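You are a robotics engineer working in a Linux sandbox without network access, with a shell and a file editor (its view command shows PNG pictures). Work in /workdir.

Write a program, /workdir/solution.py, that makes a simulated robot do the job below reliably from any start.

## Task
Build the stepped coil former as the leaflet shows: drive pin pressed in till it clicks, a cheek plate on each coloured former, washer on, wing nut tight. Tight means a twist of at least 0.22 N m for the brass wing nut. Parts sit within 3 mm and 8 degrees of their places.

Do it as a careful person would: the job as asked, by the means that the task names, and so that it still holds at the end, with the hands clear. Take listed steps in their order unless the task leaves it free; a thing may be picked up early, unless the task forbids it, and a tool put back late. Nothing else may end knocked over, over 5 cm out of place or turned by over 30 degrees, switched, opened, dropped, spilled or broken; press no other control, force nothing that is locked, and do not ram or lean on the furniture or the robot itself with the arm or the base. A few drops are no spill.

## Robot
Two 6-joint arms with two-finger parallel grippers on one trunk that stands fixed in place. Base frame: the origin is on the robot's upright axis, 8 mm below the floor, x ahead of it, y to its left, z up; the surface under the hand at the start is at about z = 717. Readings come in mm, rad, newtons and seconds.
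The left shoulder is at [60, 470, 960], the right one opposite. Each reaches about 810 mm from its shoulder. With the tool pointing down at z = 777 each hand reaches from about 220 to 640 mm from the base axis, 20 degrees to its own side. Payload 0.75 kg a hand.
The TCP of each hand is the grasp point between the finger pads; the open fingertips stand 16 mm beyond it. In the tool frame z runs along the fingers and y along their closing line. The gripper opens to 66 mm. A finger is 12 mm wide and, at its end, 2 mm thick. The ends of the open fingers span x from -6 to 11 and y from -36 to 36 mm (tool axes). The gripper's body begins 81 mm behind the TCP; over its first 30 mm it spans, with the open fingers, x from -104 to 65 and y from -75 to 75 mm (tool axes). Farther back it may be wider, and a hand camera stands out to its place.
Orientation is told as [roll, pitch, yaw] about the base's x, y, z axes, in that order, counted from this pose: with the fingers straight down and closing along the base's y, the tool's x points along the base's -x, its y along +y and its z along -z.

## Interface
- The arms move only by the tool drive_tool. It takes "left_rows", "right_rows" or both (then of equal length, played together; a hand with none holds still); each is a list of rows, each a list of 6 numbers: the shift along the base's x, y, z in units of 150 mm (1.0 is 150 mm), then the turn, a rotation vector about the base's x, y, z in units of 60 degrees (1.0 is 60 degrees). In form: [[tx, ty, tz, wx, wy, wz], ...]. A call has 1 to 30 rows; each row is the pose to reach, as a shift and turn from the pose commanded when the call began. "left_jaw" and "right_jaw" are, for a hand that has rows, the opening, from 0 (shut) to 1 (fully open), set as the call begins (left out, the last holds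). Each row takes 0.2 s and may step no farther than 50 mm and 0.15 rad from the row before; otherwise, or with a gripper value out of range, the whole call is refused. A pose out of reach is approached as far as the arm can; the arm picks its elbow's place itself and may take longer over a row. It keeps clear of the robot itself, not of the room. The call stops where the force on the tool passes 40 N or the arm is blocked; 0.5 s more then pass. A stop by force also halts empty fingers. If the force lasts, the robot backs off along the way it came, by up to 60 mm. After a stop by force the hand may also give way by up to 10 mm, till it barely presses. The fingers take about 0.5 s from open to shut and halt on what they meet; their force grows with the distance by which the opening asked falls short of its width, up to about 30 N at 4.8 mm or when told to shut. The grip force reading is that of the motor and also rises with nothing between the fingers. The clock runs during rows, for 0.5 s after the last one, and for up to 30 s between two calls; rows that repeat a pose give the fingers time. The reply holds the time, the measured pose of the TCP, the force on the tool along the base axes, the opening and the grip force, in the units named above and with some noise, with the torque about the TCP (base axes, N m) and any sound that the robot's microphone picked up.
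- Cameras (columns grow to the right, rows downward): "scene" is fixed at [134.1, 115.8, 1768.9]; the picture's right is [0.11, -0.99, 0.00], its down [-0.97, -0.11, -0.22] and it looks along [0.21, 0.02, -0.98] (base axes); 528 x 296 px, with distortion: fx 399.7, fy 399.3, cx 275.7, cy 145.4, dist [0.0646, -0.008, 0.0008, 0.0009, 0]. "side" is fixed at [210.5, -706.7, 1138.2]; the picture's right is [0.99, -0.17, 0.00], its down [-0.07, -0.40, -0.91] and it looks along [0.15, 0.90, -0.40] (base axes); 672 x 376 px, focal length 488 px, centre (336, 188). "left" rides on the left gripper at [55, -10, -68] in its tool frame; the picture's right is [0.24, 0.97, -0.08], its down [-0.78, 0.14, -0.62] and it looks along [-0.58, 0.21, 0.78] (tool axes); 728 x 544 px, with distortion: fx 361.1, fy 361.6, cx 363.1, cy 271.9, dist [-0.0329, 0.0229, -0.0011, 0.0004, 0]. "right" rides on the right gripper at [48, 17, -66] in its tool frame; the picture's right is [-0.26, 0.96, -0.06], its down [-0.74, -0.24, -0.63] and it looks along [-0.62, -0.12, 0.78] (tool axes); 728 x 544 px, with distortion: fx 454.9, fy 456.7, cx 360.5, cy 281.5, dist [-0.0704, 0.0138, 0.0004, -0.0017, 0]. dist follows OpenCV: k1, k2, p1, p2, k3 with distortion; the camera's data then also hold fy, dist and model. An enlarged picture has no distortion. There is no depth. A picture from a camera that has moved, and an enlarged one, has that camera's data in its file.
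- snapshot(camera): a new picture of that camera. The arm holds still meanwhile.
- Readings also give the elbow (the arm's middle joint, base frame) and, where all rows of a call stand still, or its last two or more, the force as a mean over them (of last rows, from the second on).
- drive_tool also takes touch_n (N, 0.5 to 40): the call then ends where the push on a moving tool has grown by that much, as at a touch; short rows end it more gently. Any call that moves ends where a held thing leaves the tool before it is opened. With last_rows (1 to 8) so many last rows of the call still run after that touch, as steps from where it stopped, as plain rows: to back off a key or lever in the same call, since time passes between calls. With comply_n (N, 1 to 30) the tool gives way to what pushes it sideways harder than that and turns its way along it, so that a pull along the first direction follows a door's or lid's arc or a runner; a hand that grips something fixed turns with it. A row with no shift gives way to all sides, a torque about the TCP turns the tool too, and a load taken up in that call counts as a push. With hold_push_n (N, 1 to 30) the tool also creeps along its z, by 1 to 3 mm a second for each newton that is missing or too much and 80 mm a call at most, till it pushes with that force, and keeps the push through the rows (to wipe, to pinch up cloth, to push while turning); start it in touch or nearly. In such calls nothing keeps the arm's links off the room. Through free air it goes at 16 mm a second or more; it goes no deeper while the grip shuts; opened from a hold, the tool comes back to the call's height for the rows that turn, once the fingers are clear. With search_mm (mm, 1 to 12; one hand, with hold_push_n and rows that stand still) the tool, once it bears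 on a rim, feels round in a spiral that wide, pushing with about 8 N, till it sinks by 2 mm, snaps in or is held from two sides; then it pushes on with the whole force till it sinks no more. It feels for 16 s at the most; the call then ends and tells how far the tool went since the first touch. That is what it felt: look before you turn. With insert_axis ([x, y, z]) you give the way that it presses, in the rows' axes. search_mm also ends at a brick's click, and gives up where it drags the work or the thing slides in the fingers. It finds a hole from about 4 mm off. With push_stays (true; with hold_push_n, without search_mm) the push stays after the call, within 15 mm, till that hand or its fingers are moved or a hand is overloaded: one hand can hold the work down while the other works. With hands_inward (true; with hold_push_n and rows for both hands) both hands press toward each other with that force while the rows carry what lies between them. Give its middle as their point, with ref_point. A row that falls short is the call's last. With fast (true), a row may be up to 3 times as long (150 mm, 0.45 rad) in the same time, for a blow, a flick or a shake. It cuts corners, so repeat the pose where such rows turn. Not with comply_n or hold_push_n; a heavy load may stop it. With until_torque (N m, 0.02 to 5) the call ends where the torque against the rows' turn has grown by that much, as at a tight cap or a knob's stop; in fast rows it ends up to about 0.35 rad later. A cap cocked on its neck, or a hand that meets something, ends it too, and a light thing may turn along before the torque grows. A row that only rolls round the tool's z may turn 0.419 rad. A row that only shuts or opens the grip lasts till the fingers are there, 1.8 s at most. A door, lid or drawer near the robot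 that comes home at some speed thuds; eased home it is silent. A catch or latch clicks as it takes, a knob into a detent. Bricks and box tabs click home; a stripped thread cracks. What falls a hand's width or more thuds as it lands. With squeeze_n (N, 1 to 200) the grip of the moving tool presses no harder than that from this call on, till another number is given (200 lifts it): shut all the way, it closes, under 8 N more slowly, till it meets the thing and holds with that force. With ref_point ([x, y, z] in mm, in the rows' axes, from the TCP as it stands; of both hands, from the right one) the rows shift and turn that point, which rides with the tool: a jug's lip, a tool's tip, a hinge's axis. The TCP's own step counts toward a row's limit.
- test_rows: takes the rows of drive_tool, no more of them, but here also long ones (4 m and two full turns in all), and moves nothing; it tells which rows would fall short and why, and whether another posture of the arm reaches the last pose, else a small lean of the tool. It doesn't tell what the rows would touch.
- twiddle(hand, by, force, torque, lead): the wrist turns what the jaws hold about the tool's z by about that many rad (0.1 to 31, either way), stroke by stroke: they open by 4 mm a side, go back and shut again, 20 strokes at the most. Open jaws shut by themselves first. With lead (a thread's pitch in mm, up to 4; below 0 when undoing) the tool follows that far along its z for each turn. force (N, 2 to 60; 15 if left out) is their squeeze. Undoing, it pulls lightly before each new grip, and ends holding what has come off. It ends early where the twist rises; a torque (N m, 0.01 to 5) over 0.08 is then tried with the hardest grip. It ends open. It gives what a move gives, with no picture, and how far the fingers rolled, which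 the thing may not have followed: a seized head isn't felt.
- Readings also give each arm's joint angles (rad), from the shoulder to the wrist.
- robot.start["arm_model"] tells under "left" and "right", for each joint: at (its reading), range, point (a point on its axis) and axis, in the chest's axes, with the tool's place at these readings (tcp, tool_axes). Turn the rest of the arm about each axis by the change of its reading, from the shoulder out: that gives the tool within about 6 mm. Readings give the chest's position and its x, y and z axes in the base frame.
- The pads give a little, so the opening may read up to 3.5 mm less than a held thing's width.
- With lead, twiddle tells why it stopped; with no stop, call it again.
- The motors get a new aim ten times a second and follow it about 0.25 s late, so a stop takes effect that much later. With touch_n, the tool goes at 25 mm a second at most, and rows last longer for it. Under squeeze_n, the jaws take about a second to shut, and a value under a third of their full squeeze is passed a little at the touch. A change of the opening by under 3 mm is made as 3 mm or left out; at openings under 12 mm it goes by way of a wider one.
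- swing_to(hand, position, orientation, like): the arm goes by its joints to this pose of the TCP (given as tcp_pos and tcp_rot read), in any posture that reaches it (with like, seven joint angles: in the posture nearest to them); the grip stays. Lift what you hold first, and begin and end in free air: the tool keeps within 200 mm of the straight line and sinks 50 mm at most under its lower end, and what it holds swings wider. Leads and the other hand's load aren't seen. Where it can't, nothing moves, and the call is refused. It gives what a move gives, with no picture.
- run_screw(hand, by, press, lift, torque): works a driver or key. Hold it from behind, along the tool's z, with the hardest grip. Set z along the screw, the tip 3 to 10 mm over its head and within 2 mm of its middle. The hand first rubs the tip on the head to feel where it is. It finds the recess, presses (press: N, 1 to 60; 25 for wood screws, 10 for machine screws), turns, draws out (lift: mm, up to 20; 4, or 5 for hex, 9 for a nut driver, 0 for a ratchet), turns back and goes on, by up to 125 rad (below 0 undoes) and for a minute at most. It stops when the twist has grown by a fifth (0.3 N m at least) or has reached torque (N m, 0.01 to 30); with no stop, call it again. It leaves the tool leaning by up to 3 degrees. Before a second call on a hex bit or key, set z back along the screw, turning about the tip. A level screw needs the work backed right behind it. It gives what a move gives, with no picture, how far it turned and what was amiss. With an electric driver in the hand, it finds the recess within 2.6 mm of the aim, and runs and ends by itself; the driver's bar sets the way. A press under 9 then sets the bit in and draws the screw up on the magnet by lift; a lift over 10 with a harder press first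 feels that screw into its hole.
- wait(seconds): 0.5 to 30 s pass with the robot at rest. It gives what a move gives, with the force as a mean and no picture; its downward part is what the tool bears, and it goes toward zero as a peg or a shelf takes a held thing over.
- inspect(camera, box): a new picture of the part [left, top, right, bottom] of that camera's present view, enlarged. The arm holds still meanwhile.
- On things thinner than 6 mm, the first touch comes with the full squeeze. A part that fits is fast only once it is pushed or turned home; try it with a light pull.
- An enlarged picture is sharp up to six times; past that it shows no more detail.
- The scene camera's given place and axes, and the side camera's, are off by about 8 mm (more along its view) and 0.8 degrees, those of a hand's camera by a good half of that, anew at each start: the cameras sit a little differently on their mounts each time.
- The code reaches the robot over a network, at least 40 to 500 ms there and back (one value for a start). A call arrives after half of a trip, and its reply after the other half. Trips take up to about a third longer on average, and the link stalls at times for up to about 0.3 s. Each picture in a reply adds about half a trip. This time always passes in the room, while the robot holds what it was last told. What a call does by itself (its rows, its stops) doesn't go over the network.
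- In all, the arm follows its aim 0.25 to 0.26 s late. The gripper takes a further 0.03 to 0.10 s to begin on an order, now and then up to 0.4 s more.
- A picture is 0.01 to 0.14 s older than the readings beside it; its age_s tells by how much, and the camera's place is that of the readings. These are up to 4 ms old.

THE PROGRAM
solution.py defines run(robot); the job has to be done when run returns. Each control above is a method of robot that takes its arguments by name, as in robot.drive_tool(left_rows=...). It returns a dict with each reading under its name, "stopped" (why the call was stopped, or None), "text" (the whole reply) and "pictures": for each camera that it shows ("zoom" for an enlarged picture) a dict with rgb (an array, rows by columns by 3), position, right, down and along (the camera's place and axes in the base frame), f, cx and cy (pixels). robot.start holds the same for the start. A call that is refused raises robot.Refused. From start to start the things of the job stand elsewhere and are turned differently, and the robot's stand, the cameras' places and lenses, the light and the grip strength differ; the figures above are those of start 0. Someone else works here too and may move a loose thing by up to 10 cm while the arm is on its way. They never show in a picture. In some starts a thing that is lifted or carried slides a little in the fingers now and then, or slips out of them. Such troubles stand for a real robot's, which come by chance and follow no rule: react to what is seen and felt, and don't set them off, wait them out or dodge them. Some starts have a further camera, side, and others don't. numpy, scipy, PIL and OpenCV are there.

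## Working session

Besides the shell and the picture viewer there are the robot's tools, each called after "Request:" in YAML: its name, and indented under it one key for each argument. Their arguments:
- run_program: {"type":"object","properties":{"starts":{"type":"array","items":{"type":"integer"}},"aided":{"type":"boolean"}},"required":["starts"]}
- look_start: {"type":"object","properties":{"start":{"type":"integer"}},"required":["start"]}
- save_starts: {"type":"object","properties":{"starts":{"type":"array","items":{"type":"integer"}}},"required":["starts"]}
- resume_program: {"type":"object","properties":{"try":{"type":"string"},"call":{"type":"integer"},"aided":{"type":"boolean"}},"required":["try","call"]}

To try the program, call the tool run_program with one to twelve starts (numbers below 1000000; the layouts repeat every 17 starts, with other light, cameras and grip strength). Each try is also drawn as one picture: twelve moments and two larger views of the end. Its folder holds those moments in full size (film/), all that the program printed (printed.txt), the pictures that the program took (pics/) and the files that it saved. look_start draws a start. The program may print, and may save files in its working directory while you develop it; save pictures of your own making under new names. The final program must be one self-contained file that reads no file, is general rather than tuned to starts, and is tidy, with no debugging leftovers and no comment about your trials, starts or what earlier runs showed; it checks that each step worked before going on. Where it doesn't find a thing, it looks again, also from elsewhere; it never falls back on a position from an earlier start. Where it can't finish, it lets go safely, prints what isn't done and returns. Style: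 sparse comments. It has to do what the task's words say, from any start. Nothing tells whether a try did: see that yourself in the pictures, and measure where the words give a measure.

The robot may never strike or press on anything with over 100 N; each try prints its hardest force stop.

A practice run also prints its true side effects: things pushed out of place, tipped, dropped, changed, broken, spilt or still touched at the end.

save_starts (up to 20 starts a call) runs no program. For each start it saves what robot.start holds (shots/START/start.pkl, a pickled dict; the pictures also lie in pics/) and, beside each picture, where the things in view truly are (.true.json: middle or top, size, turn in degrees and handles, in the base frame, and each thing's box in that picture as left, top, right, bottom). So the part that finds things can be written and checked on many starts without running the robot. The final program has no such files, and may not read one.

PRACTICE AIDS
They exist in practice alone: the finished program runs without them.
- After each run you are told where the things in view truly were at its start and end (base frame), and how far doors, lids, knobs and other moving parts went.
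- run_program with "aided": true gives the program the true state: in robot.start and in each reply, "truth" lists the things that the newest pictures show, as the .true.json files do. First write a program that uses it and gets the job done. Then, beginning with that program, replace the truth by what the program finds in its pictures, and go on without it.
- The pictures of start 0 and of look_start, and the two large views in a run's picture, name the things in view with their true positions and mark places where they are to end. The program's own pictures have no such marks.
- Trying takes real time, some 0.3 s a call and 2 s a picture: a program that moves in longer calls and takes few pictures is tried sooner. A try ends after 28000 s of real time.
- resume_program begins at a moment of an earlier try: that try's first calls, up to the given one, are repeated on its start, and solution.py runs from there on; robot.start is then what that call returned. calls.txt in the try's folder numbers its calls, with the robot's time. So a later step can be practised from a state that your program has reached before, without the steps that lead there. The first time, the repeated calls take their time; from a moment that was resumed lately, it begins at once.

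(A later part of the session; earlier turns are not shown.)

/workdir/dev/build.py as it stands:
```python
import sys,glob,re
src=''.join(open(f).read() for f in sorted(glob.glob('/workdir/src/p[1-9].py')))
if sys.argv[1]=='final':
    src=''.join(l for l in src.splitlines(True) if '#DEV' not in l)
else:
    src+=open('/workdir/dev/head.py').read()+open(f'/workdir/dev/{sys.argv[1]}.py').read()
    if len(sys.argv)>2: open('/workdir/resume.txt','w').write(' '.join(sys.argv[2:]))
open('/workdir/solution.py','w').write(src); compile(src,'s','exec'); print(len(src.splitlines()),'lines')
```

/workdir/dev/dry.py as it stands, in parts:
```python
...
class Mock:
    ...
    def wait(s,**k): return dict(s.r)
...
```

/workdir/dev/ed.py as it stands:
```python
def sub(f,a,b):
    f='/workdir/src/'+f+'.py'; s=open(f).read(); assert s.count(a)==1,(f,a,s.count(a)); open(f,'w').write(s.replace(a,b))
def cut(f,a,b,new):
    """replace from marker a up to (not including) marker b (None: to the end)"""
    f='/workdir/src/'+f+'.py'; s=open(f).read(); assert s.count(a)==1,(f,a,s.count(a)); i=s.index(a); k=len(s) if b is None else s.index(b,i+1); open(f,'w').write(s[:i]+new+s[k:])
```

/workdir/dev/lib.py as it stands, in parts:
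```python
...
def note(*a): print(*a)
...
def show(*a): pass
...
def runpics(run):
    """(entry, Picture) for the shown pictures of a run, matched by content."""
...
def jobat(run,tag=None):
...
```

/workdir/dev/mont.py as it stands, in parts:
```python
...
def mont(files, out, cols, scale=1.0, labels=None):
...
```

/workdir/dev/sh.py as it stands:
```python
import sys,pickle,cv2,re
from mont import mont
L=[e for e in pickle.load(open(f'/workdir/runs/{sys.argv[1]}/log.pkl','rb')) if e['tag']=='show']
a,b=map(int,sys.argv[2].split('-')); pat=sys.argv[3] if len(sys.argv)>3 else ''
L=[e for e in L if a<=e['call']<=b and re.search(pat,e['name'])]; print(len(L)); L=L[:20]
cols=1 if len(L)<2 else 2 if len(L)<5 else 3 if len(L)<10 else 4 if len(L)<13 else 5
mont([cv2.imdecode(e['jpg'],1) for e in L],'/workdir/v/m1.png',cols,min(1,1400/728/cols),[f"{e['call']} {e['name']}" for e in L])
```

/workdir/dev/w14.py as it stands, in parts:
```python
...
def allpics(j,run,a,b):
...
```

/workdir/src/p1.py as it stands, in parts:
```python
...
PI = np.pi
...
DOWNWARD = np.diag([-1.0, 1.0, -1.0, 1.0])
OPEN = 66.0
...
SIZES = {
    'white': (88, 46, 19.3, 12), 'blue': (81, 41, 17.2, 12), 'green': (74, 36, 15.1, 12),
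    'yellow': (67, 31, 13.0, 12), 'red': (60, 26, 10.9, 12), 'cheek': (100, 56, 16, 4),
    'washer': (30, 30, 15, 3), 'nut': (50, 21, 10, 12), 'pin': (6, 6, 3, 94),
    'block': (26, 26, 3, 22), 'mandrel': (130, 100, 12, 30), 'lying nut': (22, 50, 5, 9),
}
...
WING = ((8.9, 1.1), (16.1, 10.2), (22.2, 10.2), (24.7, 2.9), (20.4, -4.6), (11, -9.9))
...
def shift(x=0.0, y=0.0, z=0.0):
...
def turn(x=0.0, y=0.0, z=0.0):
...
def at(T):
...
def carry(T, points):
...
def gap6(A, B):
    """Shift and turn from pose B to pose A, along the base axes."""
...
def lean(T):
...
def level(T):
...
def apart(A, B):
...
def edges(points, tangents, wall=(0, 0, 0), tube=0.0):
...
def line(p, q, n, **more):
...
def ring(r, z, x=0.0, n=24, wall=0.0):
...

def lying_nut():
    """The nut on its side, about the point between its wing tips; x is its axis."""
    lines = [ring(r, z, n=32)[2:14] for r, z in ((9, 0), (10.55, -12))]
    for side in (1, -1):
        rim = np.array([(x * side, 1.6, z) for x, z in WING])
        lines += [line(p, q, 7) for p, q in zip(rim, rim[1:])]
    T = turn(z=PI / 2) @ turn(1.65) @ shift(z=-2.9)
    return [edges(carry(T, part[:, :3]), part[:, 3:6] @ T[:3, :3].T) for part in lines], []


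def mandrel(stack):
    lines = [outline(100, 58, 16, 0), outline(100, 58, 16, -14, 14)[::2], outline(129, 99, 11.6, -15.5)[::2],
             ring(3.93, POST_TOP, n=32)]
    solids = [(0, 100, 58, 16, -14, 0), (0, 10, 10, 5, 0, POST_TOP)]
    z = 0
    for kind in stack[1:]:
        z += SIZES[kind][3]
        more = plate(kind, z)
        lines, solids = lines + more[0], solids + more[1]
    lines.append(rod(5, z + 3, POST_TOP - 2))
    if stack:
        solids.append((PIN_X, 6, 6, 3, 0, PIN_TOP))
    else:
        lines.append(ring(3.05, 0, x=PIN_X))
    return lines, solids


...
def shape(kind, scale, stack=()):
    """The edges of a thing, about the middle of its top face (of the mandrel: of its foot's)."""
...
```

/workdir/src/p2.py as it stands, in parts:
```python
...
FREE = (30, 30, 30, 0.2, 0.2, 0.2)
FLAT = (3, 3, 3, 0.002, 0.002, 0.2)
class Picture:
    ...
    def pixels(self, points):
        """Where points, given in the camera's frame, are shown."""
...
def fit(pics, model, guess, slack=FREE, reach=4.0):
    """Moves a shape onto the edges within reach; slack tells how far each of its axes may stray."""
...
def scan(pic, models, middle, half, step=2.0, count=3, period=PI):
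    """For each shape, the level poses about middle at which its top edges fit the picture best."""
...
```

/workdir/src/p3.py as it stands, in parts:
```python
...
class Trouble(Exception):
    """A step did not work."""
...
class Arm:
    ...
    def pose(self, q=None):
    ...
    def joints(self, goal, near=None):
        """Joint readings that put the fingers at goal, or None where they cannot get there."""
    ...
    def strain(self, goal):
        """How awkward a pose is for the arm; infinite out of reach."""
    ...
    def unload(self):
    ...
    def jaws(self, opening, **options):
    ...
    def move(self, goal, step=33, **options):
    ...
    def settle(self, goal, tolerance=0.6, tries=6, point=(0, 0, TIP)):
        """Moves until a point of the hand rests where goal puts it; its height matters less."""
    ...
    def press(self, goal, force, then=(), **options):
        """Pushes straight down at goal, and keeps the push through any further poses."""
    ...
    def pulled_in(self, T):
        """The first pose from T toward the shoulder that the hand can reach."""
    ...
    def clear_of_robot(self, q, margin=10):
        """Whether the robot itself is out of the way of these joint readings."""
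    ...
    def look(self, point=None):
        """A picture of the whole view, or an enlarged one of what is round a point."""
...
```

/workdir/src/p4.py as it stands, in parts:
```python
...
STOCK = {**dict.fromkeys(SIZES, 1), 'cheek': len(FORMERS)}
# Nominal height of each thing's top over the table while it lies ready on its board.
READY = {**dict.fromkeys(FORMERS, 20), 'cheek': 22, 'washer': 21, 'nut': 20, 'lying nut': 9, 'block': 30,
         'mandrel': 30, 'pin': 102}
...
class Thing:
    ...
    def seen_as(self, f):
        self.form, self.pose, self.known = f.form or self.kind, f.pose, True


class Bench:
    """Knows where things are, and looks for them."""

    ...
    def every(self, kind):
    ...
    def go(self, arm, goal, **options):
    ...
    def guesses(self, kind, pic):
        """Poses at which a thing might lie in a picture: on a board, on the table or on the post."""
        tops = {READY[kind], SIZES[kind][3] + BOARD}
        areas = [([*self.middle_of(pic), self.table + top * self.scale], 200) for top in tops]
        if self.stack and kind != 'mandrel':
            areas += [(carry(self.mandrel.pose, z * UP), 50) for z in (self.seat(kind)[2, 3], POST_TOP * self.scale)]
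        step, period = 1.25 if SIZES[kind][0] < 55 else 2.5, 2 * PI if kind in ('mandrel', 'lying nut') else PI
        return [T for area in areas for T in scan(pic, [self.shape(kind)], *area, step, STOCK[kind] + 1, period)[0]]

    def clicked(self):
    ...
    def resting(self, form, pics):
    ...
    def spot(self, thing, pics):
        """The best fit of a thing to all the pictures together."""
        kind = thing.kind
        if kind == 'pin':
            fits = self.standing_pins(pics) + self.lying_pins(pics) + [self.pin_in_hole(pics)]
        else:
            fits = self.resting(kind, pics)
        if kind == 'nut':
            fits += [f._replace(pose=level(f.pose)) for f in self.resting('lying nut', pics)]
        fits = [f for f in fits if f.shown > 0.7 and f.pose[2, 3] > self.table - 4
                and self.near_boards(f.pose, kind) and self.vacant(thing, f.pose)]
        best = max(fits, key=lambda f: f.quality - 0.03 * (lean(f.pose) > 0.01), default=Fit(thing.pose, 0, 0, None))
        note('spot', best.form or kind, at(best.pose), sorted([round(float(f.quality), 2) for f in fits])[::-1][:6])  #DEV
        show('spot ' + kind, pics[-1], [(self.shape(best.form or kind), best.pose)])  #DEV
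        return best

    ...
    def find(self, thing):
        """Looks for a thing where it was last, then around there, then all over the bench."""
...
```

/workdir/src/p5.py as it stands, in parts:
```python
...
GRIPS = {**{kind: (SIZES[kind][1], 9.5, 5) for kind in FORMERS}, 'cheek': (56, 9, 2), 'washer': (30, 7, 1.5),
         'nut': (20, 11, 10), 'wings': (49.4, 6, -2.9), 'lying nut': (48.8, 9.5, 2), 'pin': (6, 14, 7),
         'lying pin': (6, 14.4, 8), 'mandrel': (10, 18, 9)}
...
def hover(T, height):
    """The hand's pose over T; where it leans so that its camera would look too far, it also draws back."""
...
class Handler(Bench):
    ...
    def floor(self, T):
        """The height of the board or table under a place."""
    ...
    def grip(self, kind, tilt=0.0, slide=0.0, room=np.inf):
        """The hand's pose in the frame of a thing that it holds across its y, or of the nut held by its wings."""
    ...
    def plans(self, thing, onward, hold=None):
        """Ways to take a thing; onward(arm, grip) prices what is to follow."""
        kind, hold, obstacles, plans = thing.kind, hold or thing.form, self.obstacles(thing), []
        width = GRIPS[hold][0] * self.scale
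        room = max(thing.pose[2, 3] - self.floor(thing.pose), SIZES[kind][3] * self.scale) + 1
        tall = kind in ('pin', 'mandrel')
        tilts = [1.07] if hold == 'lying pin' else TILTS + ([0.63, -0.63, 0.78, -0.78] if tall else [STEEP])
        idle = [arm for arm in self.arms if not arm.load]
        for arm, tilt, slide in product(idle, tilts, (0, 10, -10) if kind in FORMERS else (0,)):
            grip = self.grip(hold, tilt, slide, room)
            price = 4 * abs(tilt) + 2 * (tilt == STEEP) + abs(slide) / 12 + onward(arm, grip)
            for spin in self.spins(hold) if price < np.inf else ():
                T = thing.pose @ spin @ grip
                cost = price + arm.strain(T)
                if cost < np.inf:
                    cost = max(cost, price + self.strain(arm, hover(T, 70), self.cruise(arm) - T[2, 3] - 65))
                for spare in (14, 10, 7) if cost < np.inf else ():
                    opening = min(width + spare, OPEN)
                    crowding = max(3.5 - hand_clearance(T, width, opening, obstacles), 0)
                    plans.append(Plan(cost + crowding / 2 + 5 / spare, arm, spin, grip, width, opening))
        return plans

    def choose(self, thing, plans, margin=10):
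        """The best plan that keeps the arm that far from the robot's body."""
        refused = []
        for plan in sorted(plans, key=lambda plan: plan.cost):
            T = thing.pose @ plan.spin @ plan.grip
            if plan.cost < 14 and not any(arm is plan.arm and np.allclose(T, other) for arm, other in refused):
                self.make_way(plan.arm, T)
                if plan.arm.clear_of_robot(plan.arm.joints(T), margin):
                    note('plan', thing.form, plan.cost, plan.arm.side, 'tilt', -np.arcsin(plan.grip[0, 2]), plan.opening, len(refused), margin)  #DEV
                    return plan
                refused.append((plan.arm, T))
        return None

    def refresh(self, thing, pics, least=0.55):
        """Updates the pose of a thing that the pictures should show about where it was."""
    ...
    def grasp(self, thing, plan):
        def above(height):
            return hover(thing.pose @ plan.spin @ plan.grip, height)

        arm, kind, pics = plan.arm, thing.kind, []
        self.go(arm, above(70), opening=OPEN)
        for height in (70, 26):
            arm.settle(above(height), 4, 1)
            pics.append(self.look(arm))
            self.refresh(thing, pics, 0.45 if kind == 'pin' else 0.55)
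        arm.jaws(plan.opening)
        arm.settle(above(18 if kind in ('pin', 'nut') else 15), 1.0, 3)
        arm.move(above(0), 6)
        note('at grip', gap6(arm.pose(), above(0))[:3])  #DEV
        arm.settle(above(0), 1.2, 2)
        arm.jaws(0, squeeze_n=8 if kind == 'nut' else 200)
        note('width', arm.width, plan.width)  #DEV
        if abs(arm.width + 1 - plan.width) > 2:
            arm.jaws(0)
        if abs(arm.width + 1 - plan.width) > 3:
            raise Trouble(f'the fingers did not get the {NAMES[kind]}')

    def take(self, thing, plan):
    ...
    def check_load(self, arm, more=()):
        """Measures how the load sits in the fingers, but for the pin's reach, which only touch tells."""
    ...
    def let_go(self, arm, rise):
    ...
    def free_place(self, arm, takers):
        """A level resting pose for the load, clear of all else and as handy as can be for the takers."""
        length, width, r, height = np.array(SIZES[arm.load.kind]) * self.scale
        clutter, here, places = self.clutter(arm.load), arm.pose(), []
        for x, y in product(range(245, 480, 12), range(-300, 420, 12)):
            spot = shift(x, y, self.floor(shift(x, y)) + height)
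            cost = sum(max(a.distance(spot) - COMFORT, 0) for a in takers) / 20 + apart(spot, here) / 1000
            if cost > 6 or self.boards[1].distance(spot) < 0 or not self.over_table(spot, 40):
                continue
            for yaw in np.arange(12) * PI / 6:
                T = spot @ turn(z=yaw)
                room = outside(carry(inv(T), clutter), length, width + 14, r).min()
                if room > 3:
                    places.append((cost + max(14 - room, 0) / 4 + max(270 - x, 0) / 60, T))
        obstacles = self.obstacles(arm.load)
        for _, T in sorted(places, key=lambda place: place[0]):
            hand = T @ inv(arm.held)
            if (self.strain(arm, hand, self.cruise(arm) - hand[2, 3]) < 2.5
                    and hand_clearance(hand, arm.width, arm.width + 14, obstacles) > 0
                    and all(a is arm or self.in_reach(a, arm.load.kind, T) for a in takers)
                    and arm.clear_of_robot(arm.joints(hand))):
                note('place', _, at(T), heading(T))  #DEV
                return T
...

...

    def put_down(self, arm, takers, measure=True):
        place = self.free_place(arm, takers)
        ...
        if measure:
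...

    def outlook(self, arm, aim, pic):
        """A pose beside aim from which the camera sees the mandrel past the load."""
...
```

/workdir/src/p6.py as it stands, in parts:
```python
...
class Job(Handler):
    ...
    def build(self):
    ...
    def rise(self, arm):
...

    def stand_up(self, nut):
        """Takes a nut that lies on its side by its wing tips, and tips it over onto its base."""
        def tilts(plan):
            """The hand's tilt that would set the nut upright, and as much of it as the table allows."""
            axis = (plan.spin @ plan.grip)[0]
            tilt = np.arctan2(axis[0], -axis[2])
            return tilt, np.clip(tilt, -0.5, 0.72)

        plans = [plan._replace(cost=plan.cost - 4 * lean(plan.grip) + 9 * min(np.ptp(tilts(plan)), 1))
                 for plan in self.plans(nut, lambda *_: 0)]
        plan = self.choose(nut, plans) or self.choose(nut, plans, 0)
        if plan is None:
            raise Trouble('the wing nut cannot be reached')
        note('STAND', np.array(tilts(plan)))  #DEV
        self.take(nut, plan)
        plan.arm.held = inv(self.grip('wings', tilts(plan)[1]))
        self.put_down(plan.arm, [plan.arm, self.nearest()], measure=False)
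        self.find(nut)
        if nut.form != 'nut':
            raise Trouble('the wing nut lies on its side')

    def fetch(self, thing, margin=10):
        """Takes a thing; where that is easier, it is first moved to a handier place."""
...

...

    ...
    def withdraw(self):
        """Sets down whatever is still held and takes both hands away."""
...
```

```bash
cd /workdir; grep -v "mandrel" runs/039_start69/notes.txt | cut -c1-140 | grep -v settle | head -75; cd dev;  python3 sh.py 039_start69 610-720 "nut|held"
```

```text
585 REFUSED [ 198.43 -318.37  738.62] fall short: row 5, 6 (row 5: the arm would meet the robot's body; short by 64.0 mm and 0.0 rad; no cle
586 REFUSED [ 203.57 -317.79  737.52] fall short: row 5, 6 (row 5: the arm would meet the robot's body; short by 16.0 mm and 0.0 rad; no cle
587 REFUSED [ 197.24 -317.63  739.16] fall short: row 6 (row 6: the arm would meet the robot's body; short by 9.0 mm and 0.0 rad; no clear p
588 plan nut 2.828 right tilt 0.5 32.528 3 10
591 refresh nut 0.82 1.0 [ 0.47 -0.39 -0.17 -0.    0.   -0.15]
593 refresh nut 0.852 1.0 [-0.2  -0.02 -0.08  0.   -0.    0.78]
596 at grip [0.07 0.15 1.41]
597 width 17.6 18.528
599 held nut 0.812 0.914 [ 0.23  0.08  1.65 -1.24 -2.75 -0.47] w 17.6
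600 STOPPED stopped in row 5 (right hand): the held thing left the tool; the commanded pose is now the measured one
600 TROUBLE the wing nut slipped out of the fingers
616 spot lying nut [ 218.61 -289.39  729.19] [0.89, 0.89, 0.89, 0.89, 0.89, 0.89]
616 FOUND lying nut [ 218.61 -289.39  729.19] 0.0 0.887
617 plan lying nut 5.72 right tilt 0.5 55.208 0 10
617 STAND [-1.07 -0.5 ]
620 refresh nut 0.766 1.0 [ 0.41  0.14 -3.69  0.01  0.   -0.72]
622 refresh nut 0.761 1.0 [-0.16 -0.13 -0.82  0.    0.01  0.29]
625 at grip [-1.14 -1.08  4.92]
628 width 52.4 45.208
629 TROUBLE the fingers did not get the wing nut
648 spot lying nut [ 219.57 -290.28  728.88] [0.9, 0.9, 0.9, 0.9, 0.9, 0.9]
648 FOUND lying nut [ 219.57 -290.28  728.88] 0.0 0.901
649 plan lying nut 5.902 right tilt 0.5 55.208 0 10
649 STAND [-1.07 -0.5 ]
652 refresh nut 0.766 1.0 [ 0.37  0.1  -0.56 -0.01  0.01  2.75]
654 refresh nut 0.75 1.0 [-0.1   0.1  -0.76  0.    0.   -0.38]
657 at grip [-0.38 -1.02  2.35]
660 width 45.4 45.208
662 REFUSED [248.32 -34.59 735.42] fall short: row 4, 5, 6 (row 4: the arm would meet the robot's body; short by 57.0 mm and 0.209 rad; no c
663 REFUSED [249.25 -48.48 737.24] fall short: row 4, 5, 6 (row 4: the arm would meet the robot's body; short by 38.0 mm and 0.105 rad; no c
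664 REFUSED [248.32 -46.79 735.41] fall short: row 4, 5, 6 (row 4: the arm would meet the robot's body; short by 56.0 mm and 0.227 rad; no c
665 REFUSED [253.03 -51.98 739.96] fall short: row 4, 5, 6 (row 4: the arm would meet the robot's body; short by 35.0 mm and 0.279 rad; no c
666 REFUSED [236.02 -44.57 734.27] fall short: row 4, 5, 6 (row 4: the arm would meet the robot's body; short by 42.0 mm and 0.244 rad; no c
667 REFUSED [236.23 -47.03 735.33] fall short: row 4, 5, 6 (row 4: the arm would meet the robot's body; short by 80.0 mm and 0.314 rad; no c
668 REFUSED [237.14 -48.82 737.06] fall short: row 4, 5, 6 (row 4: the arm would meet the robot's body; short by 59.0 mm and 0.192 rad; no c
669 REFUSED [236.02 -32.42 734.25] fall short: row 4, 5, 6 (row 4: the arm would meet the robot's body; short by 40.0 mm and 0.227 rad; no c
670 REFUSED [236.23 -34.84 735.34] fall short: row 4, 5, 6 (row 4: the arm would meet the robot's body; short by 81.0 mm and 0.297 rad; no c
671 REFUSED [237.23 -36.49 737.2 ] fall short: row 4, 5, 6 (row 4: the arm would meet the robot's body; short by 61.0 mm and 0.192 rad; no c
672 REFUSED [236.02 -20.25 734.23] fall short: row 4, 5, 6 (row 4: the arm would meet the robot's body; short by 41.0 mm and 0.227 rad; no c
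673 REFUSED [236.22 -22.64 735.34] fall short: row 4, 5, 6 (row 4: the arm would meet the robot's body; short by 80.0 mm and 0.297 rad; no c
674 REFUSED [237.32 -24.19 737.33] fall short: row 4, 5, 6 (row 4: the arm would meet the robot's body; short by 62.0 mm and 0.192 rad; no c
675 REFUSED [236.21 -10.44 735.35] fall short: row 4, 5, 6 (row 4: the arm would meet the robot's body; short by 80.0 mm and 0.279 rad; no c
676 REFUSED [237.38 -11.91 737.45] fall short: row 4, 5, 6 (row 4: the arm would meet the robot's body; short by 63.0 mm and 0.192 rad; no c
677 REFUSED [236.17  40.77 734.16] fall short: row 4, 5, 6 (row 4: the arm would meet the robot's body; short by 38.0 mm and 0.192 rad; no c
678 REFUSED [236.26  53.05 734.16] fall short: row 4, 5, 6 (row 4: the arm would meet the robot's body; short by 37.0 mm and 0.175 rad; no c
679 REFUSED [236.11  50.61 735.38] fall short: row 4, 5, 6 (row 4: the arm would meet the robot's body; short by 74.0 mm and 0.244 rad; no c
680 REFUSED [237.51  49.2  737.85] fall short: row 4, 5, 6 (row 4: the arm would meet the robot's body; short by 64.0 mm and 0.157 rad; no c
681 REFUSED [253.08 -64.68 739.55] fall short: row 4, 5, 6 (row 4: the arm would meet the robot's body; short by 31.0 mm and 0.279 rad; no c
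682 REFUSED [236.03 -56.72 734.3 ] fall short: row 4, 5, 6 (row 4: the arm would meet the robot's body; short by 44.0 mm and 0.262 rad; no c
683 REFUSED [236.24 -59.23 735.31] fall short: row 3, 4, 5, 6 (row 3: the arm would meet the robot's body; short by 4.0 mm and 0.017 rad; no
684 REFUSED [237.03 -61.19 736.9 ] fall short: row 4, 5, 6 (row 4: the arm would meet the robot's body; short by 58.0 mm and 0.192 rad; no c
685 place 1.109 [257.   -60.   724.51] 0.0
699 spot lying nut [255.56 -42.7  720.25] [0.86, 0.76, 0.73, 0.68, 0.68, 0.68]
699 FOUND lying nut [255.56 -42.7  720.25] 0.0 0.858
699 TROUBLE the wing nut lies on its side
715 spot lying nut [255.91 -41.86 718.3 ] [0.79, 0.79, 0.71, 0.71, 0.7, 0.7]
715 FOUND lying nut [255.91 -41.86 718.3 ] 0.0 0.787
716 plan lying nut 13.537 right tilt -0.5 55.208 0 10
716 STAND [-2.07 -0.5 ]
719 refresh nut 0.362 1.0 [-0.76 -0.36  0.44 -0.    0.    4.46]
719 TROUBLE the wing nut is not where it was
738 spot lying nut [255.67 -42.51 719.94] [0.85, 0.84, 0.8, 0.72, 0.68, 0.66]
738 FOUND lying nut [255.67 -42.51 719.94] 0.0 0.848
739 REFUSED [263.37 -48.16 732.1 ] fall short: row 6 (row 6: the arm would meet the robot's body; short by 9.0 mm and 0.0 rad; no clear post
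740 plan lying nut 12.382 right tilt -0.5 52.208 0 0
740 STAND [-2.07 -0.5 ]
743 refresh nut 0.372 1.0 [-2.12  0.81 -2.09  0.01 -0.   -5.27]
743 TROUBLE the wing nut is not where it was
761 spot lying nut [255.68 -42.46 719.07] [0.84, 0.82, 0.7, 0.7, 0.69, 0.69]
761 FOUND lying nut [255.68 -42.46 719.07] 0.0 0.844
762 REFUSED [263.36 -48.26 731.18] fall short: row 6 (row 6: the arm would meet the robot's body; short by 9.0 mm and 0.0 rad; no clear post
763 plan lying nut 12.456 right tilt -0.5 52.208 0 0
763 STAND [-2.07 -0.5 ]
766 refresh nut 0.383 1.0 [-0.79 -0.74 -1.78 -0.01 -0.    1.46]
766 TROUBLE the wing nut is not where it was
9
```

View /workdir/v/m1.png

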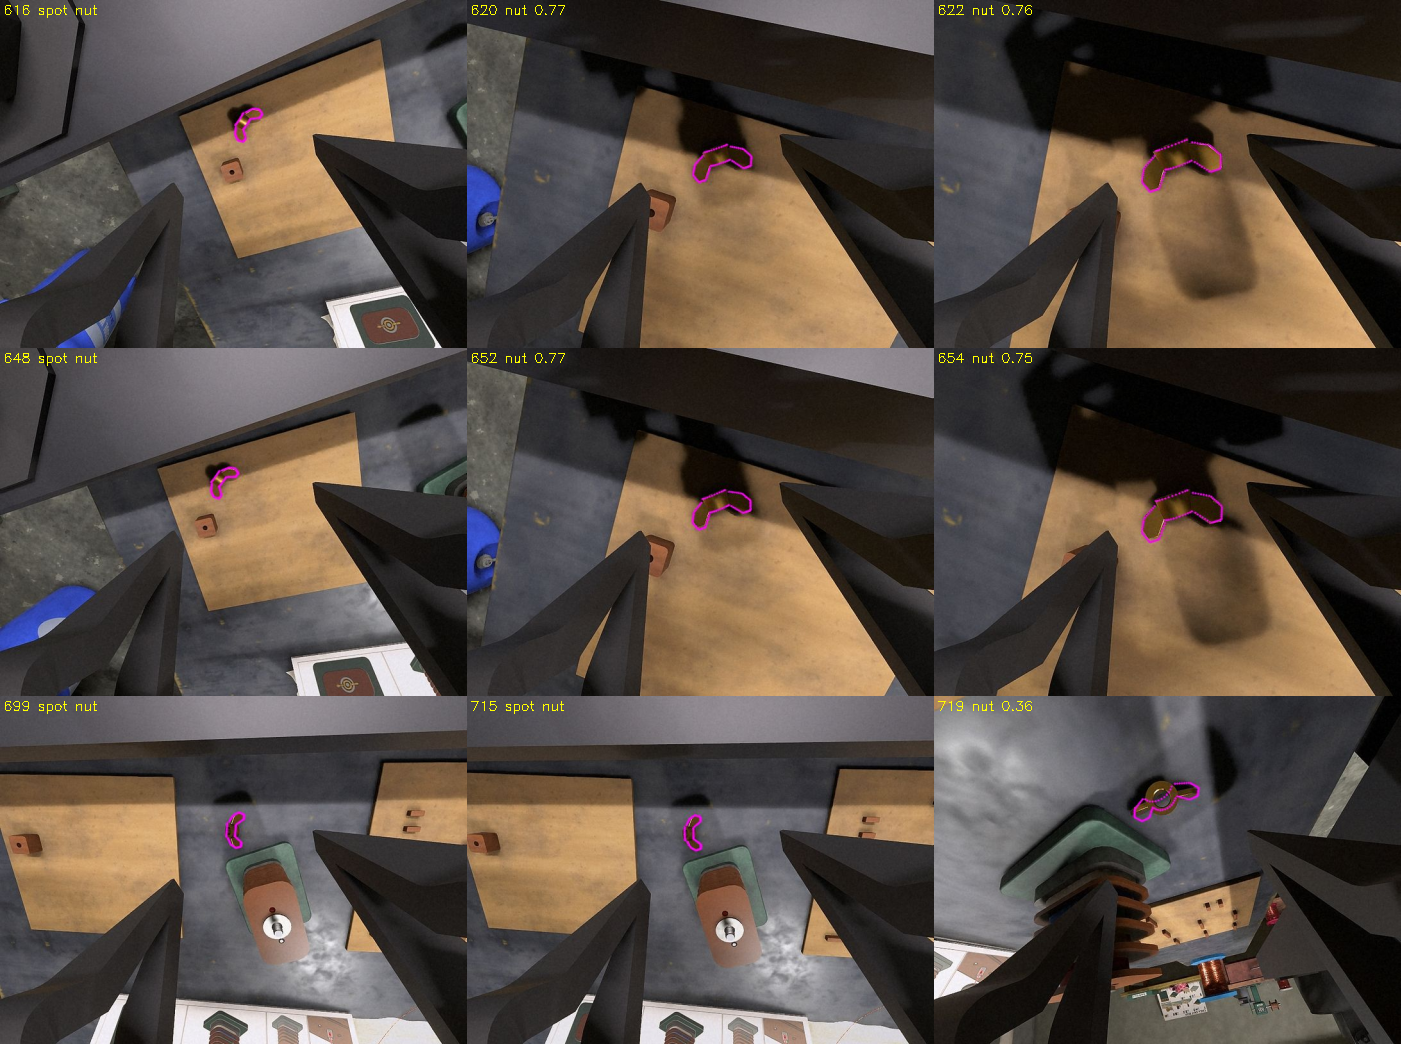

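```bash
cd /workdir/dev && cat > x5.py <<'E'
from lib import *
j=jobat('038_start69','washer'); M=j.shape('lying nut')
RP=[(e,p) for e,p in runpics('039_start69') if 'nut' in e['name'] and e['call']>610]
for a,b in ((616,622),(648,654),(699,830)):
    G=[(e,p) for e,p in RP if a<=e['call']<=b]; T=G[0][0]['poses'][0]; P=[p for e,p in G]
    f=max((fit(P,M,T@turn(r),FREE,4) for r in (-.3,-.15,0,.15,.3)),key=lambda f:f.quality)
    print(len(P),f.quality,at(f.pose),f.pose[2,:3],f.pose[2,3]-j.floor(f.pose),[round(fit([p],M,f.pose,FLAT,2).quality,2) for p in P])
E
timeout 300 python3 x5.py
```

```text
3 0.8297872340425532 [ 218.82 -289.41  726.07] [-0.    0.07  1.  ] 5.266557654881922 [np.float64(0.87), np.float64(0.8), np.float64(0.79)]
3 0.8014184397163121 [ 219.84 -290.37  727.32] [-0.01  0.13  0.99] 6.517965062296639 [np.float64(0.9), np.float64(0.8), np.float64(0.82)]
11 0.5241779497098646 [255.67 -42.73 718.14] [-0.19  0.04  0.98] 4.749488257185476 [np.float64(0.69), np.float64(0.7), np.float64(0.46), np.float64(0.67), np.float64(0.36), np.float64(0.7), np.float64(0.39), np.float64(0.67), np.float64(0.38), np.float64(0.71), np.float64(0.45)]
```

```bash
cd /workdir/dev && cat > x5.py <<'E'
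from lib import *
j=jobat('038_start69','washer'); M=j.shape('lying nut')
RP=[(e,p) for e,p in runpics('039_start69') if 'nut' in e['name'] and e['call']>610]
ims=[]
for e,p in [RP[k] for k in (2,5,6,8,10,12)]:
    q=carry(inv(p.cam),at(e['poses'][0])); r=int(35*p.f/q[2]); ims.append(cv2.resize(cv2.getRectSubPix(np.clip(p.rgb[...,::-1]*1.6,0,255).astype(np.uint8),(2*r,2*r),tuple(map(float,p.pixels(q)))),(400,400),interpolation=cv2.INTER_CUBIC))
mont(ims,'../v/m1.png',3,1)
R=turn(z=PI / 2) @ turn(1.65) @ shift(z=-2.9)
T=RP[6][0]['poses'][0]
for k in (8,10,12):
    f=max((fit([RP[k][1]],j.shape('nut'),T@turn(r)@R,(3,3,3,.2,.2,.2),4) for r in (-.3,-.15,0,.15,.3)),key=lambda f:f.quality); P=f.pose@inv(R); print(f.quality,at(P),P[2,:3],P[2,3]-j.table)
E
timeout 300 python3 x5.py
```

```text
0.5058139534883721 [255.92 -42.26 720.1 ] [-0.04 -0.2   0.98] 6.703964736328771
0.4883720930232558 [255.62 -44.43 722.31] [ 0.   -0.28  0.96] 8.91601181113515
0.3953488372093023 [255.37 -41.57 718.21] [-0.07 -0.05  1.  ] 4.813802972439362
```

View /workdir/v/m1.png

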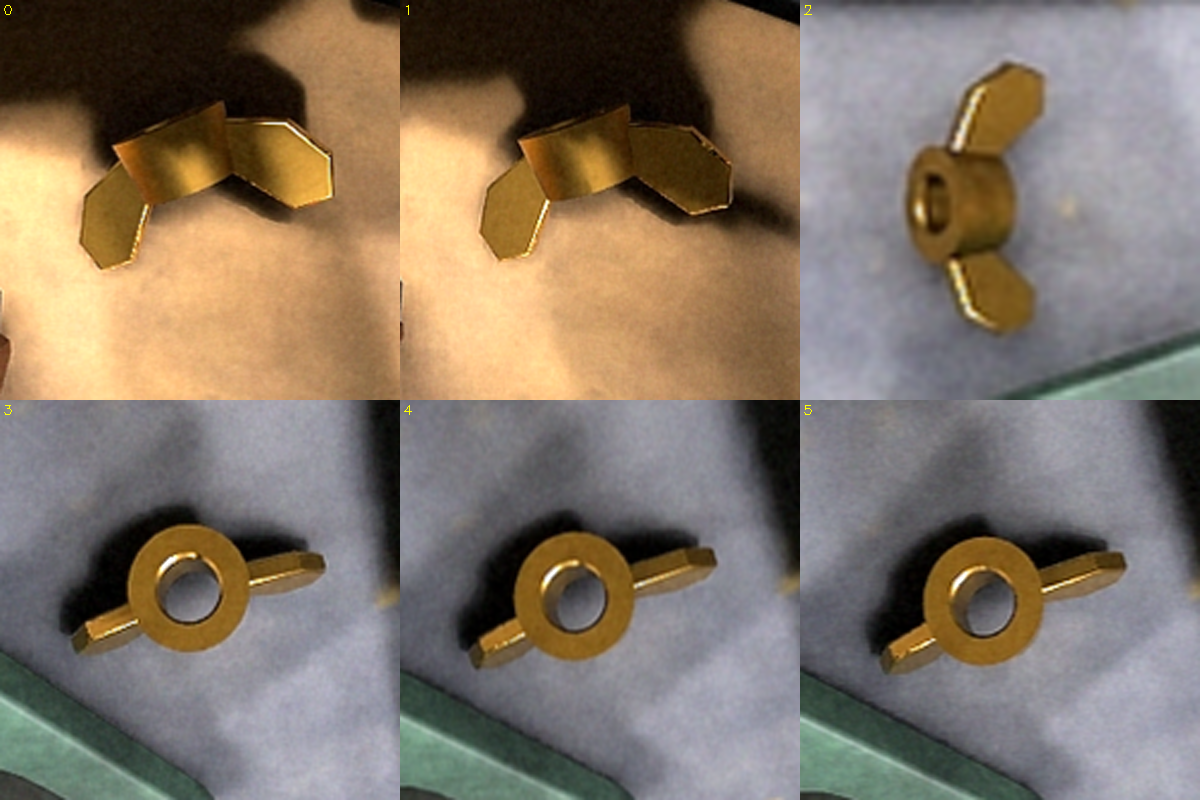

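```bash
cd /workdir/dev && cat > /tmp/e.py <<'E'
import sys; sys.path.insert(0,'/workdir/dev')
from ed import *
cut('p1',"def lying_nut():","def mandrel(stack):",'''# The nut's frame about the point between its wing tips, halfway between the two ways in which it lies.
ON_SIDE = turn(z=PI / 2) @ turn(1.93) @ shift(z=-2.9)


def lying_nut():
    lines = []
    for r, z, facing in ((9, 0, 10), (10.55, -12, -10)):
        face = np.vstack([ring(r, z, n=32)[18:30], ring(5.3, z, n=12)])
        face[:, 8] = facing
        lines += [ring(r, z, n=32)[2:14], face]
    for side in (1, -1):
        rim = np.array([(x * side, 1.6, z) for x, z in WING])
        lines += [line(p, q, 7) for p, q in zip(rim, rim[1:])]
    points, tangents, walls = np.split(np.vstack(lines)[:, :9], 3, 1) @ ON_SIDE[:3, :3].T
    return [edges(points + at(ON_SIDE), tangents, walls)], []


''')
sub('p1',"'lying nut': (22, 50, 5, 9)","'lying nut': (22, 50, 5, 7)")
sub('p4',"'lying nut': 9,","'lying nut': 7,")
sub('p4',"""        self.form, self.pose, self.known = f.form or self.kind, f.pose, True
""","""        self.form, self.pose, self.known = f.form or self.kind, f.pose, True

    def grip_frame(self):
        return level(self.pose) if self.form == 'lying nut' else self.pose
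""")
sub('p4',"""        return [T for area in areas for T in scan(pic, [self.shape(kind)], *area, step, STOCK[kind] + 1, period)[0]]
""","""        poses = [T for area in areas for T in scan(pic, [self.shape(kind)], *area, step, STOCK[kind] + 1, period)[0]]
        return [T @ turn(y=pitch) for T in poses for pitch in ((0.27, -0.27) if kind == 'lying nut' else [0])]
""")
sub('p4',"fits += [f._replace(pose=level(f.pose)) for f in self.resting('lying nut', pics)]","fits += self.resting('lying nut', pics)")
sub('p5',"T = thing.pose @ spin @ grip","T = thing.grip_frame() @ spin @ grip")
sub('p5',"T = thing.pose @ plan.spin @ plan.grip","T = thing.grip_frame() @ plan.spin @ plan.grip")
sub('p5',"hover(thing.pose @ plan.spin @ plan.grip, height)","hover(thing.grip_frame() @ plan.spin @ plan.grip, height)")
sub('p5',"'lying nut': (48.8, 9.5, 2)","'lying nut': (48.8, 8.5, 1)")
sub('p5',"""        if abs(arm.width + 1 - plan.width) > 2:
            arm.jaws(0)
""","""        if abs(arm.width + 1 - plan.width) > 2:
            arm.press(shift(z=0.5) @ arm.pose(), 0)
            arm.jaws(0)
""")
sub('p5',"SIZES[kind][3] * self.scale) + 1","SIZES.get(thing.form, SIZES[kind])[3] * self.scale) + 1")
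sub('p5',"max(270 - x, 0) / 60, T))","max(270 - x, 0) / 60 + max(340 - x, 0) / 400, T))")
cut('p5',"    def put_down(self","    def outlook(",'''    def put_down(self, arm, takers, sweep=0.0):
        """Sets the load down in a free place, coming in from sweep along the load's y."""
        place = self.free_place(arm, takers)
        self.go(arm, place @ shift(0, sweep, 25) @ inv(arm.held))
        if not sweep:
            with suppress(Trouble):
                self.check_load(arm)
        arm.settle(arm.pulled_in(place @ shift(0, sweep, 9) @ inv(arm.held)), 1, 2)
        arm.move(arm.pulled_in(place @ shift(z=-1.5) @ inv(arm.held)), 3, pressing=True)
        note('put', gap6(arm.pose() @ arm.held, place)[:3], arm.force, arm.width)  #DEV
        if sweep: show('put', self.look(arm), [(self.shape('nut'), arm.pose() @ arm.held)])  #DEV
        self.let_go(arm, 30)

''')
cut('p6',"    def stand_up(self","    def fetch(",'''    def stand_up(self, nut):
        """Takes a lying nut by its wing tips, tilts it, and drags its rim on the table till it stands."""
        def tilts(plan):
            """The hand's tilt that would set the nut upright, and as much of it as the table allows."""
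            x, _, z = (inv(nut.grip_frame() @ plan.spin @ plan.grip) @ nut.pose @ ON_SIDE)[:3, 2]
            return np.arctan2(x, -z), np.clip(np.arctan2(x, -z), -0.55, 0.72)

        plans = [plan._replace(cost=plan.cost - 3 * lean(plan.grip) + 5 * min(np.ptp(tilts(plan)), 1.5))
                 for plan in self.plans(nut, lambda *_: 0)]
        plan = self.choose(nut, plans) or self.choose(nut, plans, 0)
        if plan is None:
            raise Trouble('the wing nut cannot be reached')
        note('STAND', np.array(tilts(plan)))  #DEV
        arm, tilt = plan.arm, tilts(plan)[1]
        self.take(nut, plan)
        arm.held = inv(self.grip('wings', tilt))
        self.put_down(arm, [arm], -28 * np.sign(tilt))
        self.find(nut)
        if nut.form != 'nut':
            raise Trouble('the wing nut lies on its side')

''')
E
python3 /tmp/e.py; cat > x4.py <<'E'
from lib import *
from w14 import allpics
j=jobat('038_start69','washer'); nut=j.every('nut')[0]
for grp in ([668,670,672],[674,676,678],[680,682,684]):
    P=[allpics(j,'038_start69',n,n)[0] for n in grp]; t0=time.time(); f=j.spot(nut,P); nut.seen_as(f); print(time.time()-t0, f.pose[2,:3])
    for g in ([806],[966]):
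        j.refresh(nut,[allpics(j,'038_start69',n,n)[0] for n in g],0)
RP=[(e,p) for e,p in runpics('039_start69') if 'nut' in e['name'] and e['call']>610]
for e,p in RP[:11]:
    n=int(os.path.basename(p.file).split('_')[0])
    if e['name'].startswith('spot'):
        j.arms.reverse(); P=allpics(j,'039_start69',n-6,n)[-3:]; j.arms.reverse(); assert norm(at(P[-1].cam)-at(p.cam))<1
        f=j.spot(nut,P); nut.seen_as(f); print(f.pose[2,:3])
    else: j.refresh(nut,[p],0)
E
timeout 400 python3 x4.py
```

```text
spot lying nut [ 232.53 -349.33  728.16] [0.85, 0.76, 0.73, 0.72, 0.72, 0.71]
5.522721290588379 [0.27 0.13 0.95]
refresh nut 0.8404255319148937 1.0 [ 0.12 -0.2   0.65 -1.46  0.79  2.49]
refresh nut 0.7978723404255319 1.0 [ 0.1   0.51  0.41  0.4  -0.26 -0.6 ]
spot lying nut [ 232.74 -349.31  729.62] [0.8, 0.78, 0.74, 0.72, 0.71, 0.69]
5.768498659133911 [0.27 0.01 0.96]
refresh nut 0.8404255319148937 1.0 [-0.21 -0.06  0.16 -0.22  0.42 -0.83]
refresh nut 0.7446808510638298 1.0 [ 0.41  0.19 -0.54  0.32 -1.6   0.39]
spot lying nut [ 232.75 -349.29  729.38] [0.79, 0.77, 0.76, 0.75, 0.74, 0.68]
4.088079214096069 [0.28 0.13 0.95]
refresh nut 0.851063829787234 1.0 [-0.14 -0.27 -0.23 -0.95  1.32  0.4 ]
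refresh nut 0.7978723404255319 1.0 [ 0.15  0.55  0.39  0.41  0.03 -0.53]Traceback (most recent call last):
  File "/workdir/dev/x4.py", line 12, in <module>
    j.arms.reverse(); P=allpics(j,'039_start69',n-6,n)[-3:]; j.arms.reverse(); assert norm(at(P[-1].cam)-at(p.cam))<1
                        ~~~~~~~^^^^^^^^^^^^^^^^^^^^^^^
  File "/workdir/dev/w14.py", line 8, in allpics
    arm=j.arms[abs(p.f-json.load(open(sorted(glob.glob(f'/workdir/runs/{run}/pics/0*zoom.json'))[0]))['f'])>.01]; T=p.cam@inv(arm.given_mount)
                                      ~~~~~~~~~~~~~~~~~~~~~~~~~~~~~~~~~~~~~~~~~~~~~~~~~~~~~~~~~~^^^
IndexError: list index out of range
```

```bash
cd /workdir/dev && sed -i "s#sorted(glob.glob(f'/workdir/runs/{run}/pics/0\*zoom.json'))\[0\]#min(glob.glob(f'/workdir/runs/{run}/pics/*zoom.json'),key=lambda f:int(os.path.basename(f).split('_')[0]))#" w14.py && sed -i 's/^for grp in (.*/for grp in ():/' x4.py && timeout 400 python3 x4.py || (sed -i 's/j.arms.reverse(); //g' x4.py; timeout 400 python3 x4.py)
```

```text
spot lying nut [ 218.6  -289.4   729.18] [0.89, 0.89, 0.89, 0.89, 0.89, 0.89]
[0.25 0.11 0.96]
refresh nut 0.8191489361702128 1.0 [ 0.35  0.06 -1.67  1.85 -0.12 -0.1 ]
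refresh nut 0.776595744680851 1.0 [-0.29 -0.06  0.38  0.56  0.07  0.24]
spot lying nut [ 219.57 -290.28  728.88] [0.9, 0.9, 0.9, 0.9, 0.9, 0.9]
[0.27 0.13 0.95]
refresh nut 0.7340425531914894 1.0 [ 0.39 -0.04 -1.41  0.71  0.34 -0.64]
refresh nut 0.8297872340425532 1.0 [-0.22 -0.05  0.4  -0.28  0.33  0.26]
spot lying nut [256.2  -42.48 719.25] [0.91, 0.91, 0.91, 0.9, 0.9, 0.9]
[-0.24 -0.02  0.97]
spot lying nut [256.13 -42.58 719.96] [0.92, 0.91, 0.91, 0.91, 0.91, 0.9]
[-0.26 -0.02  0.96]
refresh nut 0.923728813559322 1.0 [-0.14  0.93 -0.94  1.79  1.58  0.19]
spot lying nut [256.03 -42.47 719.65] [0.89, 0.89, 0.89, 0.89, 0.89, 0.89]
[-0.27  0.    0.96]
refresh nut 0.8898305084745762 1.0 [-0.02  0.54 -0.34  1.65 -0.81 -0.44]Traceback (most recent call last):
  File "/workdir/dev/x4.py", line 12, in <module>
    j.arms.reverse(); P=allpics(j,'039_start69',n-6,n)[-3:]; j.arms.reverse(); assert norm(at(P[-1].cam)-at(p.cam))<1
                                                                                      ^^^^^^^^^^^^^^^^^^^^^^^^^^^^^^^
AssertionError
```

```bash
cd /workdir/dev && python3 - <<'E'
from ed import *
sub('p6',"-28 * np.sign(tilt)","-36 * np.sign(tilt)")
E
cat > e14.py <<'E'
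def main(j):
    nut = j.every('nut')[0]; rng = np.random.default_rng(int(j.table * 100))
    try:
        for rep in range(7):
            note('==== lay', rep)
            try:
                if nut.form == 'nut':
                    plan = j.choose(nut, [p._replace(cost=p.cost + 6 * p.grip[0, 2]) for p in j.plans(nut, lambda *_: 0, 'wings')]) or j.choose(nut, j.plans(nut, lambda *_: 0))
                    j.take(nut, plan); arm = plan.arm; t = -0.6 if plan.grip[0, 2] < 0 else 0.8
                    while True:
                        T = shift(rng.uniform(250, 400), rng.uniform(-330, -120), j.table + rng.uniform(45, 80)) @ turn(z=rng.uniform(0, 6.3)) @ turn(y=t) @ DOWNWARD
                        if j.strain(arm, T, 100) < 2 and apart(T, j.mandrel.pose) > 190 and apart(T, j.every('block')[0].pose) > 60 and arm.clear_of_robot(arm.joints(T)): break
                    j.go(arm, T); arm.unload(); arm.jaws(OPEN); j.robot.wait(seconds=2)
            except Trouble as e: note('TROUBLE (lay)', e)
            for k in range(4):
                for arm in j.arms: j.rise(arm)
                j.find(nut)
                if nut.form == 'nut': break
                try: j.stand_up(nut); note('STOOD', k); break
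                except Trouble as e: note('TROUBLE', e)
        j.build(); note('DONE'); print('DONE')
    finally: j.withdraw()
E
cd ..; python3 dev/build.py e14 038_start69 582
```

```text
1903 lines
```

Request:
resume_program:
  try: "038_start69"
  call: 582

```text
start 69: the program ran to its end; ended at 1912 s after 427 calls; force stops 0; side effects: none; picture: runs/040_start69/film.png
truly, at the start (base frame, mm): mandrel foot middle [371.0, 20.0, 772.0], turned 25.0 degrees; white former middle [260.0, -163.0, 727.0], turned 10.0 degrees; brown cheek plate middle [364.0, 360.0, 732.0], turned 3.0 degrees; blue former middle [268.0, -267.0, 727.0], turned 78.0 degrees; brown cheek plate middle [368.0, 274.0, 732.0], turned 3.0 degrees; green former middle [347.0, -181.0, 727.0], turned 23.0 degrees; brown cheek plate middle [372.0, 188.0, 732.0], turned 3.0 degrees; yellow former middle [352.0, -340.0, 727.0], turned 130.0 degrees; brown cheek plate middle [239.0, 356.0, 732.0], turned 10.0 degrees; red former middle [387.0, -259.0, 727.0], turned 63.0 degrees; brown cheek plate middle [242.0, 264.0, 732.0], turned 167.0 degrees; wide washer middle [245.0, 182.0, 731.0], turned 111.0 degrees; drive pin middle [247.0, -316.0, 765.0], turned 88.0 degrees; brass wing nut middle [196.0, -319.0, 731.0], turned -179.0 degrees; former board middle [300.0, -247.0, 728.0], turned -92.0 degrees; cheek board middle [304.0, 271.0, 722.0], turned -87.0 degrees
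truly, at the end (base frame, mm): mandrel foot middle [340.0, 4.0, 772.0], turned 18.0 degrees; white former middle [340.0, 4.0, 747.0], turned 18.0 degrees; brown cheek plate middle [340.0, 4.0, 799.0], turned 17.0 degrees; blue former middle [340.0, 5.0, 762.0], turned 18.0 degrees; brown cheek plate middle [340.0, 4.0, 769.0], turned 18.0 degrees; green former middle [340.0, 4.0, 777.0], turned 18.0 degrees; brown cheek plate middle [340.0, 4.0, 755.0], turned 18.0 degrees; yellow former middle [340.0, 4.0, 791.0], turned 18.0 degrees; brown cheek plate middle [340.0, 5.0, 814.0], turned 17.0 degrees; red former middle [340.0, 5.0, 806.0], turned 17.0 degrees; brown cheek plate middle [340.0, 4.0, 784.0], turned -162.0 degrees; wide washer middle [340.0, 4.0, 817.0], turned 30.0 degrees; drive pin middle [357.0, 10.0, 772.0], turned -120.0 degrees; brass wing nut middle [340.0, 4.0, 828.0], turned 64.0 degrees; cheek board middle [311.0, 258.0, 722.0], turned -91.0 degrees; former board middle [300.0, -246.0, 728.0], turned -92.0 degrees
DONE
```

```bash
cd /workdir; grep -E "====|STAND|STOOD|TROUBLE|FOUND|put |width|at grip|STOPPED|Error|TIGHT|place|plan lying" runs/040_start69/notes.txt | cut -c1-110 | head -120
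```

```text
582 ==== lay 0
600 at grip [ 1.32 -1.1   1.26]
602 width 17.8 18.528
619 FOUND lying nut [ 337.77 -286.95  728.23] 0.252 0.927
620 plan lying nut 7.296 right tilt -0.5 59.208 0 10
620 STAND [1.68 0.72]
628 at grip [0.8  0.18 2.3 ]
631 width 45.9 45.208
633 place 0.003 [ 341.   -288.    731.92] 0.0
639 STOPPED stopped in row 21 (right hand): the held thing left the tool; the commanded pose is now the measur
639 TROUBLE the wing nut slipped out of the fingers
648 FOUND nut [ 336.42 -290.92  729.8 ] 0.0 0.773
648 ==== lay 1
658 at grip [ 0.43 -0.09  1.35]
659 width 44.8 45.764
674 FOUND nut [ 268.74 -269.59  729.72] 0.0 0.878
674 ==== lay 2
683 at grip [ 0.06 -0.31  0.53]
684 width 45.6 45.764
699 FOUND nut [ 234.51 -262.36  730.71] 0.0 0.888
699 ==== lay 3
710 at grip [ 0.18 -0.02  1.02]
711 width 45.6 45.764
726 FOUND nut [ 381.54 -228.39  730.65] 0.0 0.893
726 ==== lay 4
737 at grip [-0.49 -0.71  0.61]
738 width 45.6 45.764
753 FOUND nut [ 378.77 -269.09  731.3 ] 0.0 0.898
753 ==== lay 5
763 at grip [0.89 0.32 0.14]
764 width 45.6 45.764
779 FOUND nut [ 280.29 -230.37  731.3 ] 0.0 0.901
779 ==== lay 6
789 at grip [-0.08  0.77  1.06]
790 width 45.6 45.764
805 FOUND nut [ 316.79 -266.37  730.2 ] 0.0 0.914
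816 at grip [-0.01 -0.02  0.68]
817 width 18.6 18.528
1004 TIGHT [0.12 0.12 0.18 0.3  0.44]
```

```bash
cd /workdir/dev && grep -E "plan nut" ../runs/040_start69/notes.txt; cat > e15.py <<'E'
def main(j):
    nut = j.every('nut')[0]
    def tilt(tag, arm):
        r = j.robot.snapshot(camera=arm.side); t = [t for t in r['truth'] if 'nut' in t['name']]; note(tag, 'hand', lean(arm.pose()) * 57.3, [(x['centre'], x.get('tilt')) for x in t], arm.width)
    try:
        plan = j.choose(nut, [p._replace(cost=p.cost + 6 * p.grip[0, 2]) for p in j.plans(nut, lambda *_: 0, 'wings')]) or j.choose(nut, j.plans(nut, lambda *_: 0))
        j.take(nut, plan); arm = plan.arm; j.put_down(arm, [arm]); j.find(nut)
        plan = j.choose(nut, [p._replace(cost=p.cost + 6 * p.grip[0, 2]) for p in j.plans(nut, lambda *_: 0, 'wings')])
        j.take(nut, plan); tilt('taken', arm)
        T = shift(z=40) @ nut.pose @ j.grip('wings', -0.5)
        arm.move(T); tilt('tilted', arm); j.robot.wait(seconds=10); tilt('10s', arm)
        for n in (4, 2, 1):
            arm.jaws(0, squeeze_n=n); j.robot.wait(seconds=5); tilt(f'squeeze {n}', arm)
    finally: pass
E
cd ..; python3 dev/build.py e15 038_start69 582
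```

```text
592 plan nut 2.569 right tilt 0.5 32.528 3 10
649 plan nut 0.829 right tilt -0.0 59.764 0 10
675 plan nut 1.052 right tilt -0.0 59.764 0 10
702 plan nut 1.429 right tilt 0.0 59.764 2 10
727 plan nut 0.395 right tilt -0.0 59.764 0 10
754 plan nut 0.434 right tilt -0.0 59.764 0 10
780 plan nut 0.845 right tilt -0.0 59.764 0 10
806 plan nut 0.87 right tilt -0.0 32.528 0 10
1895 lines
```

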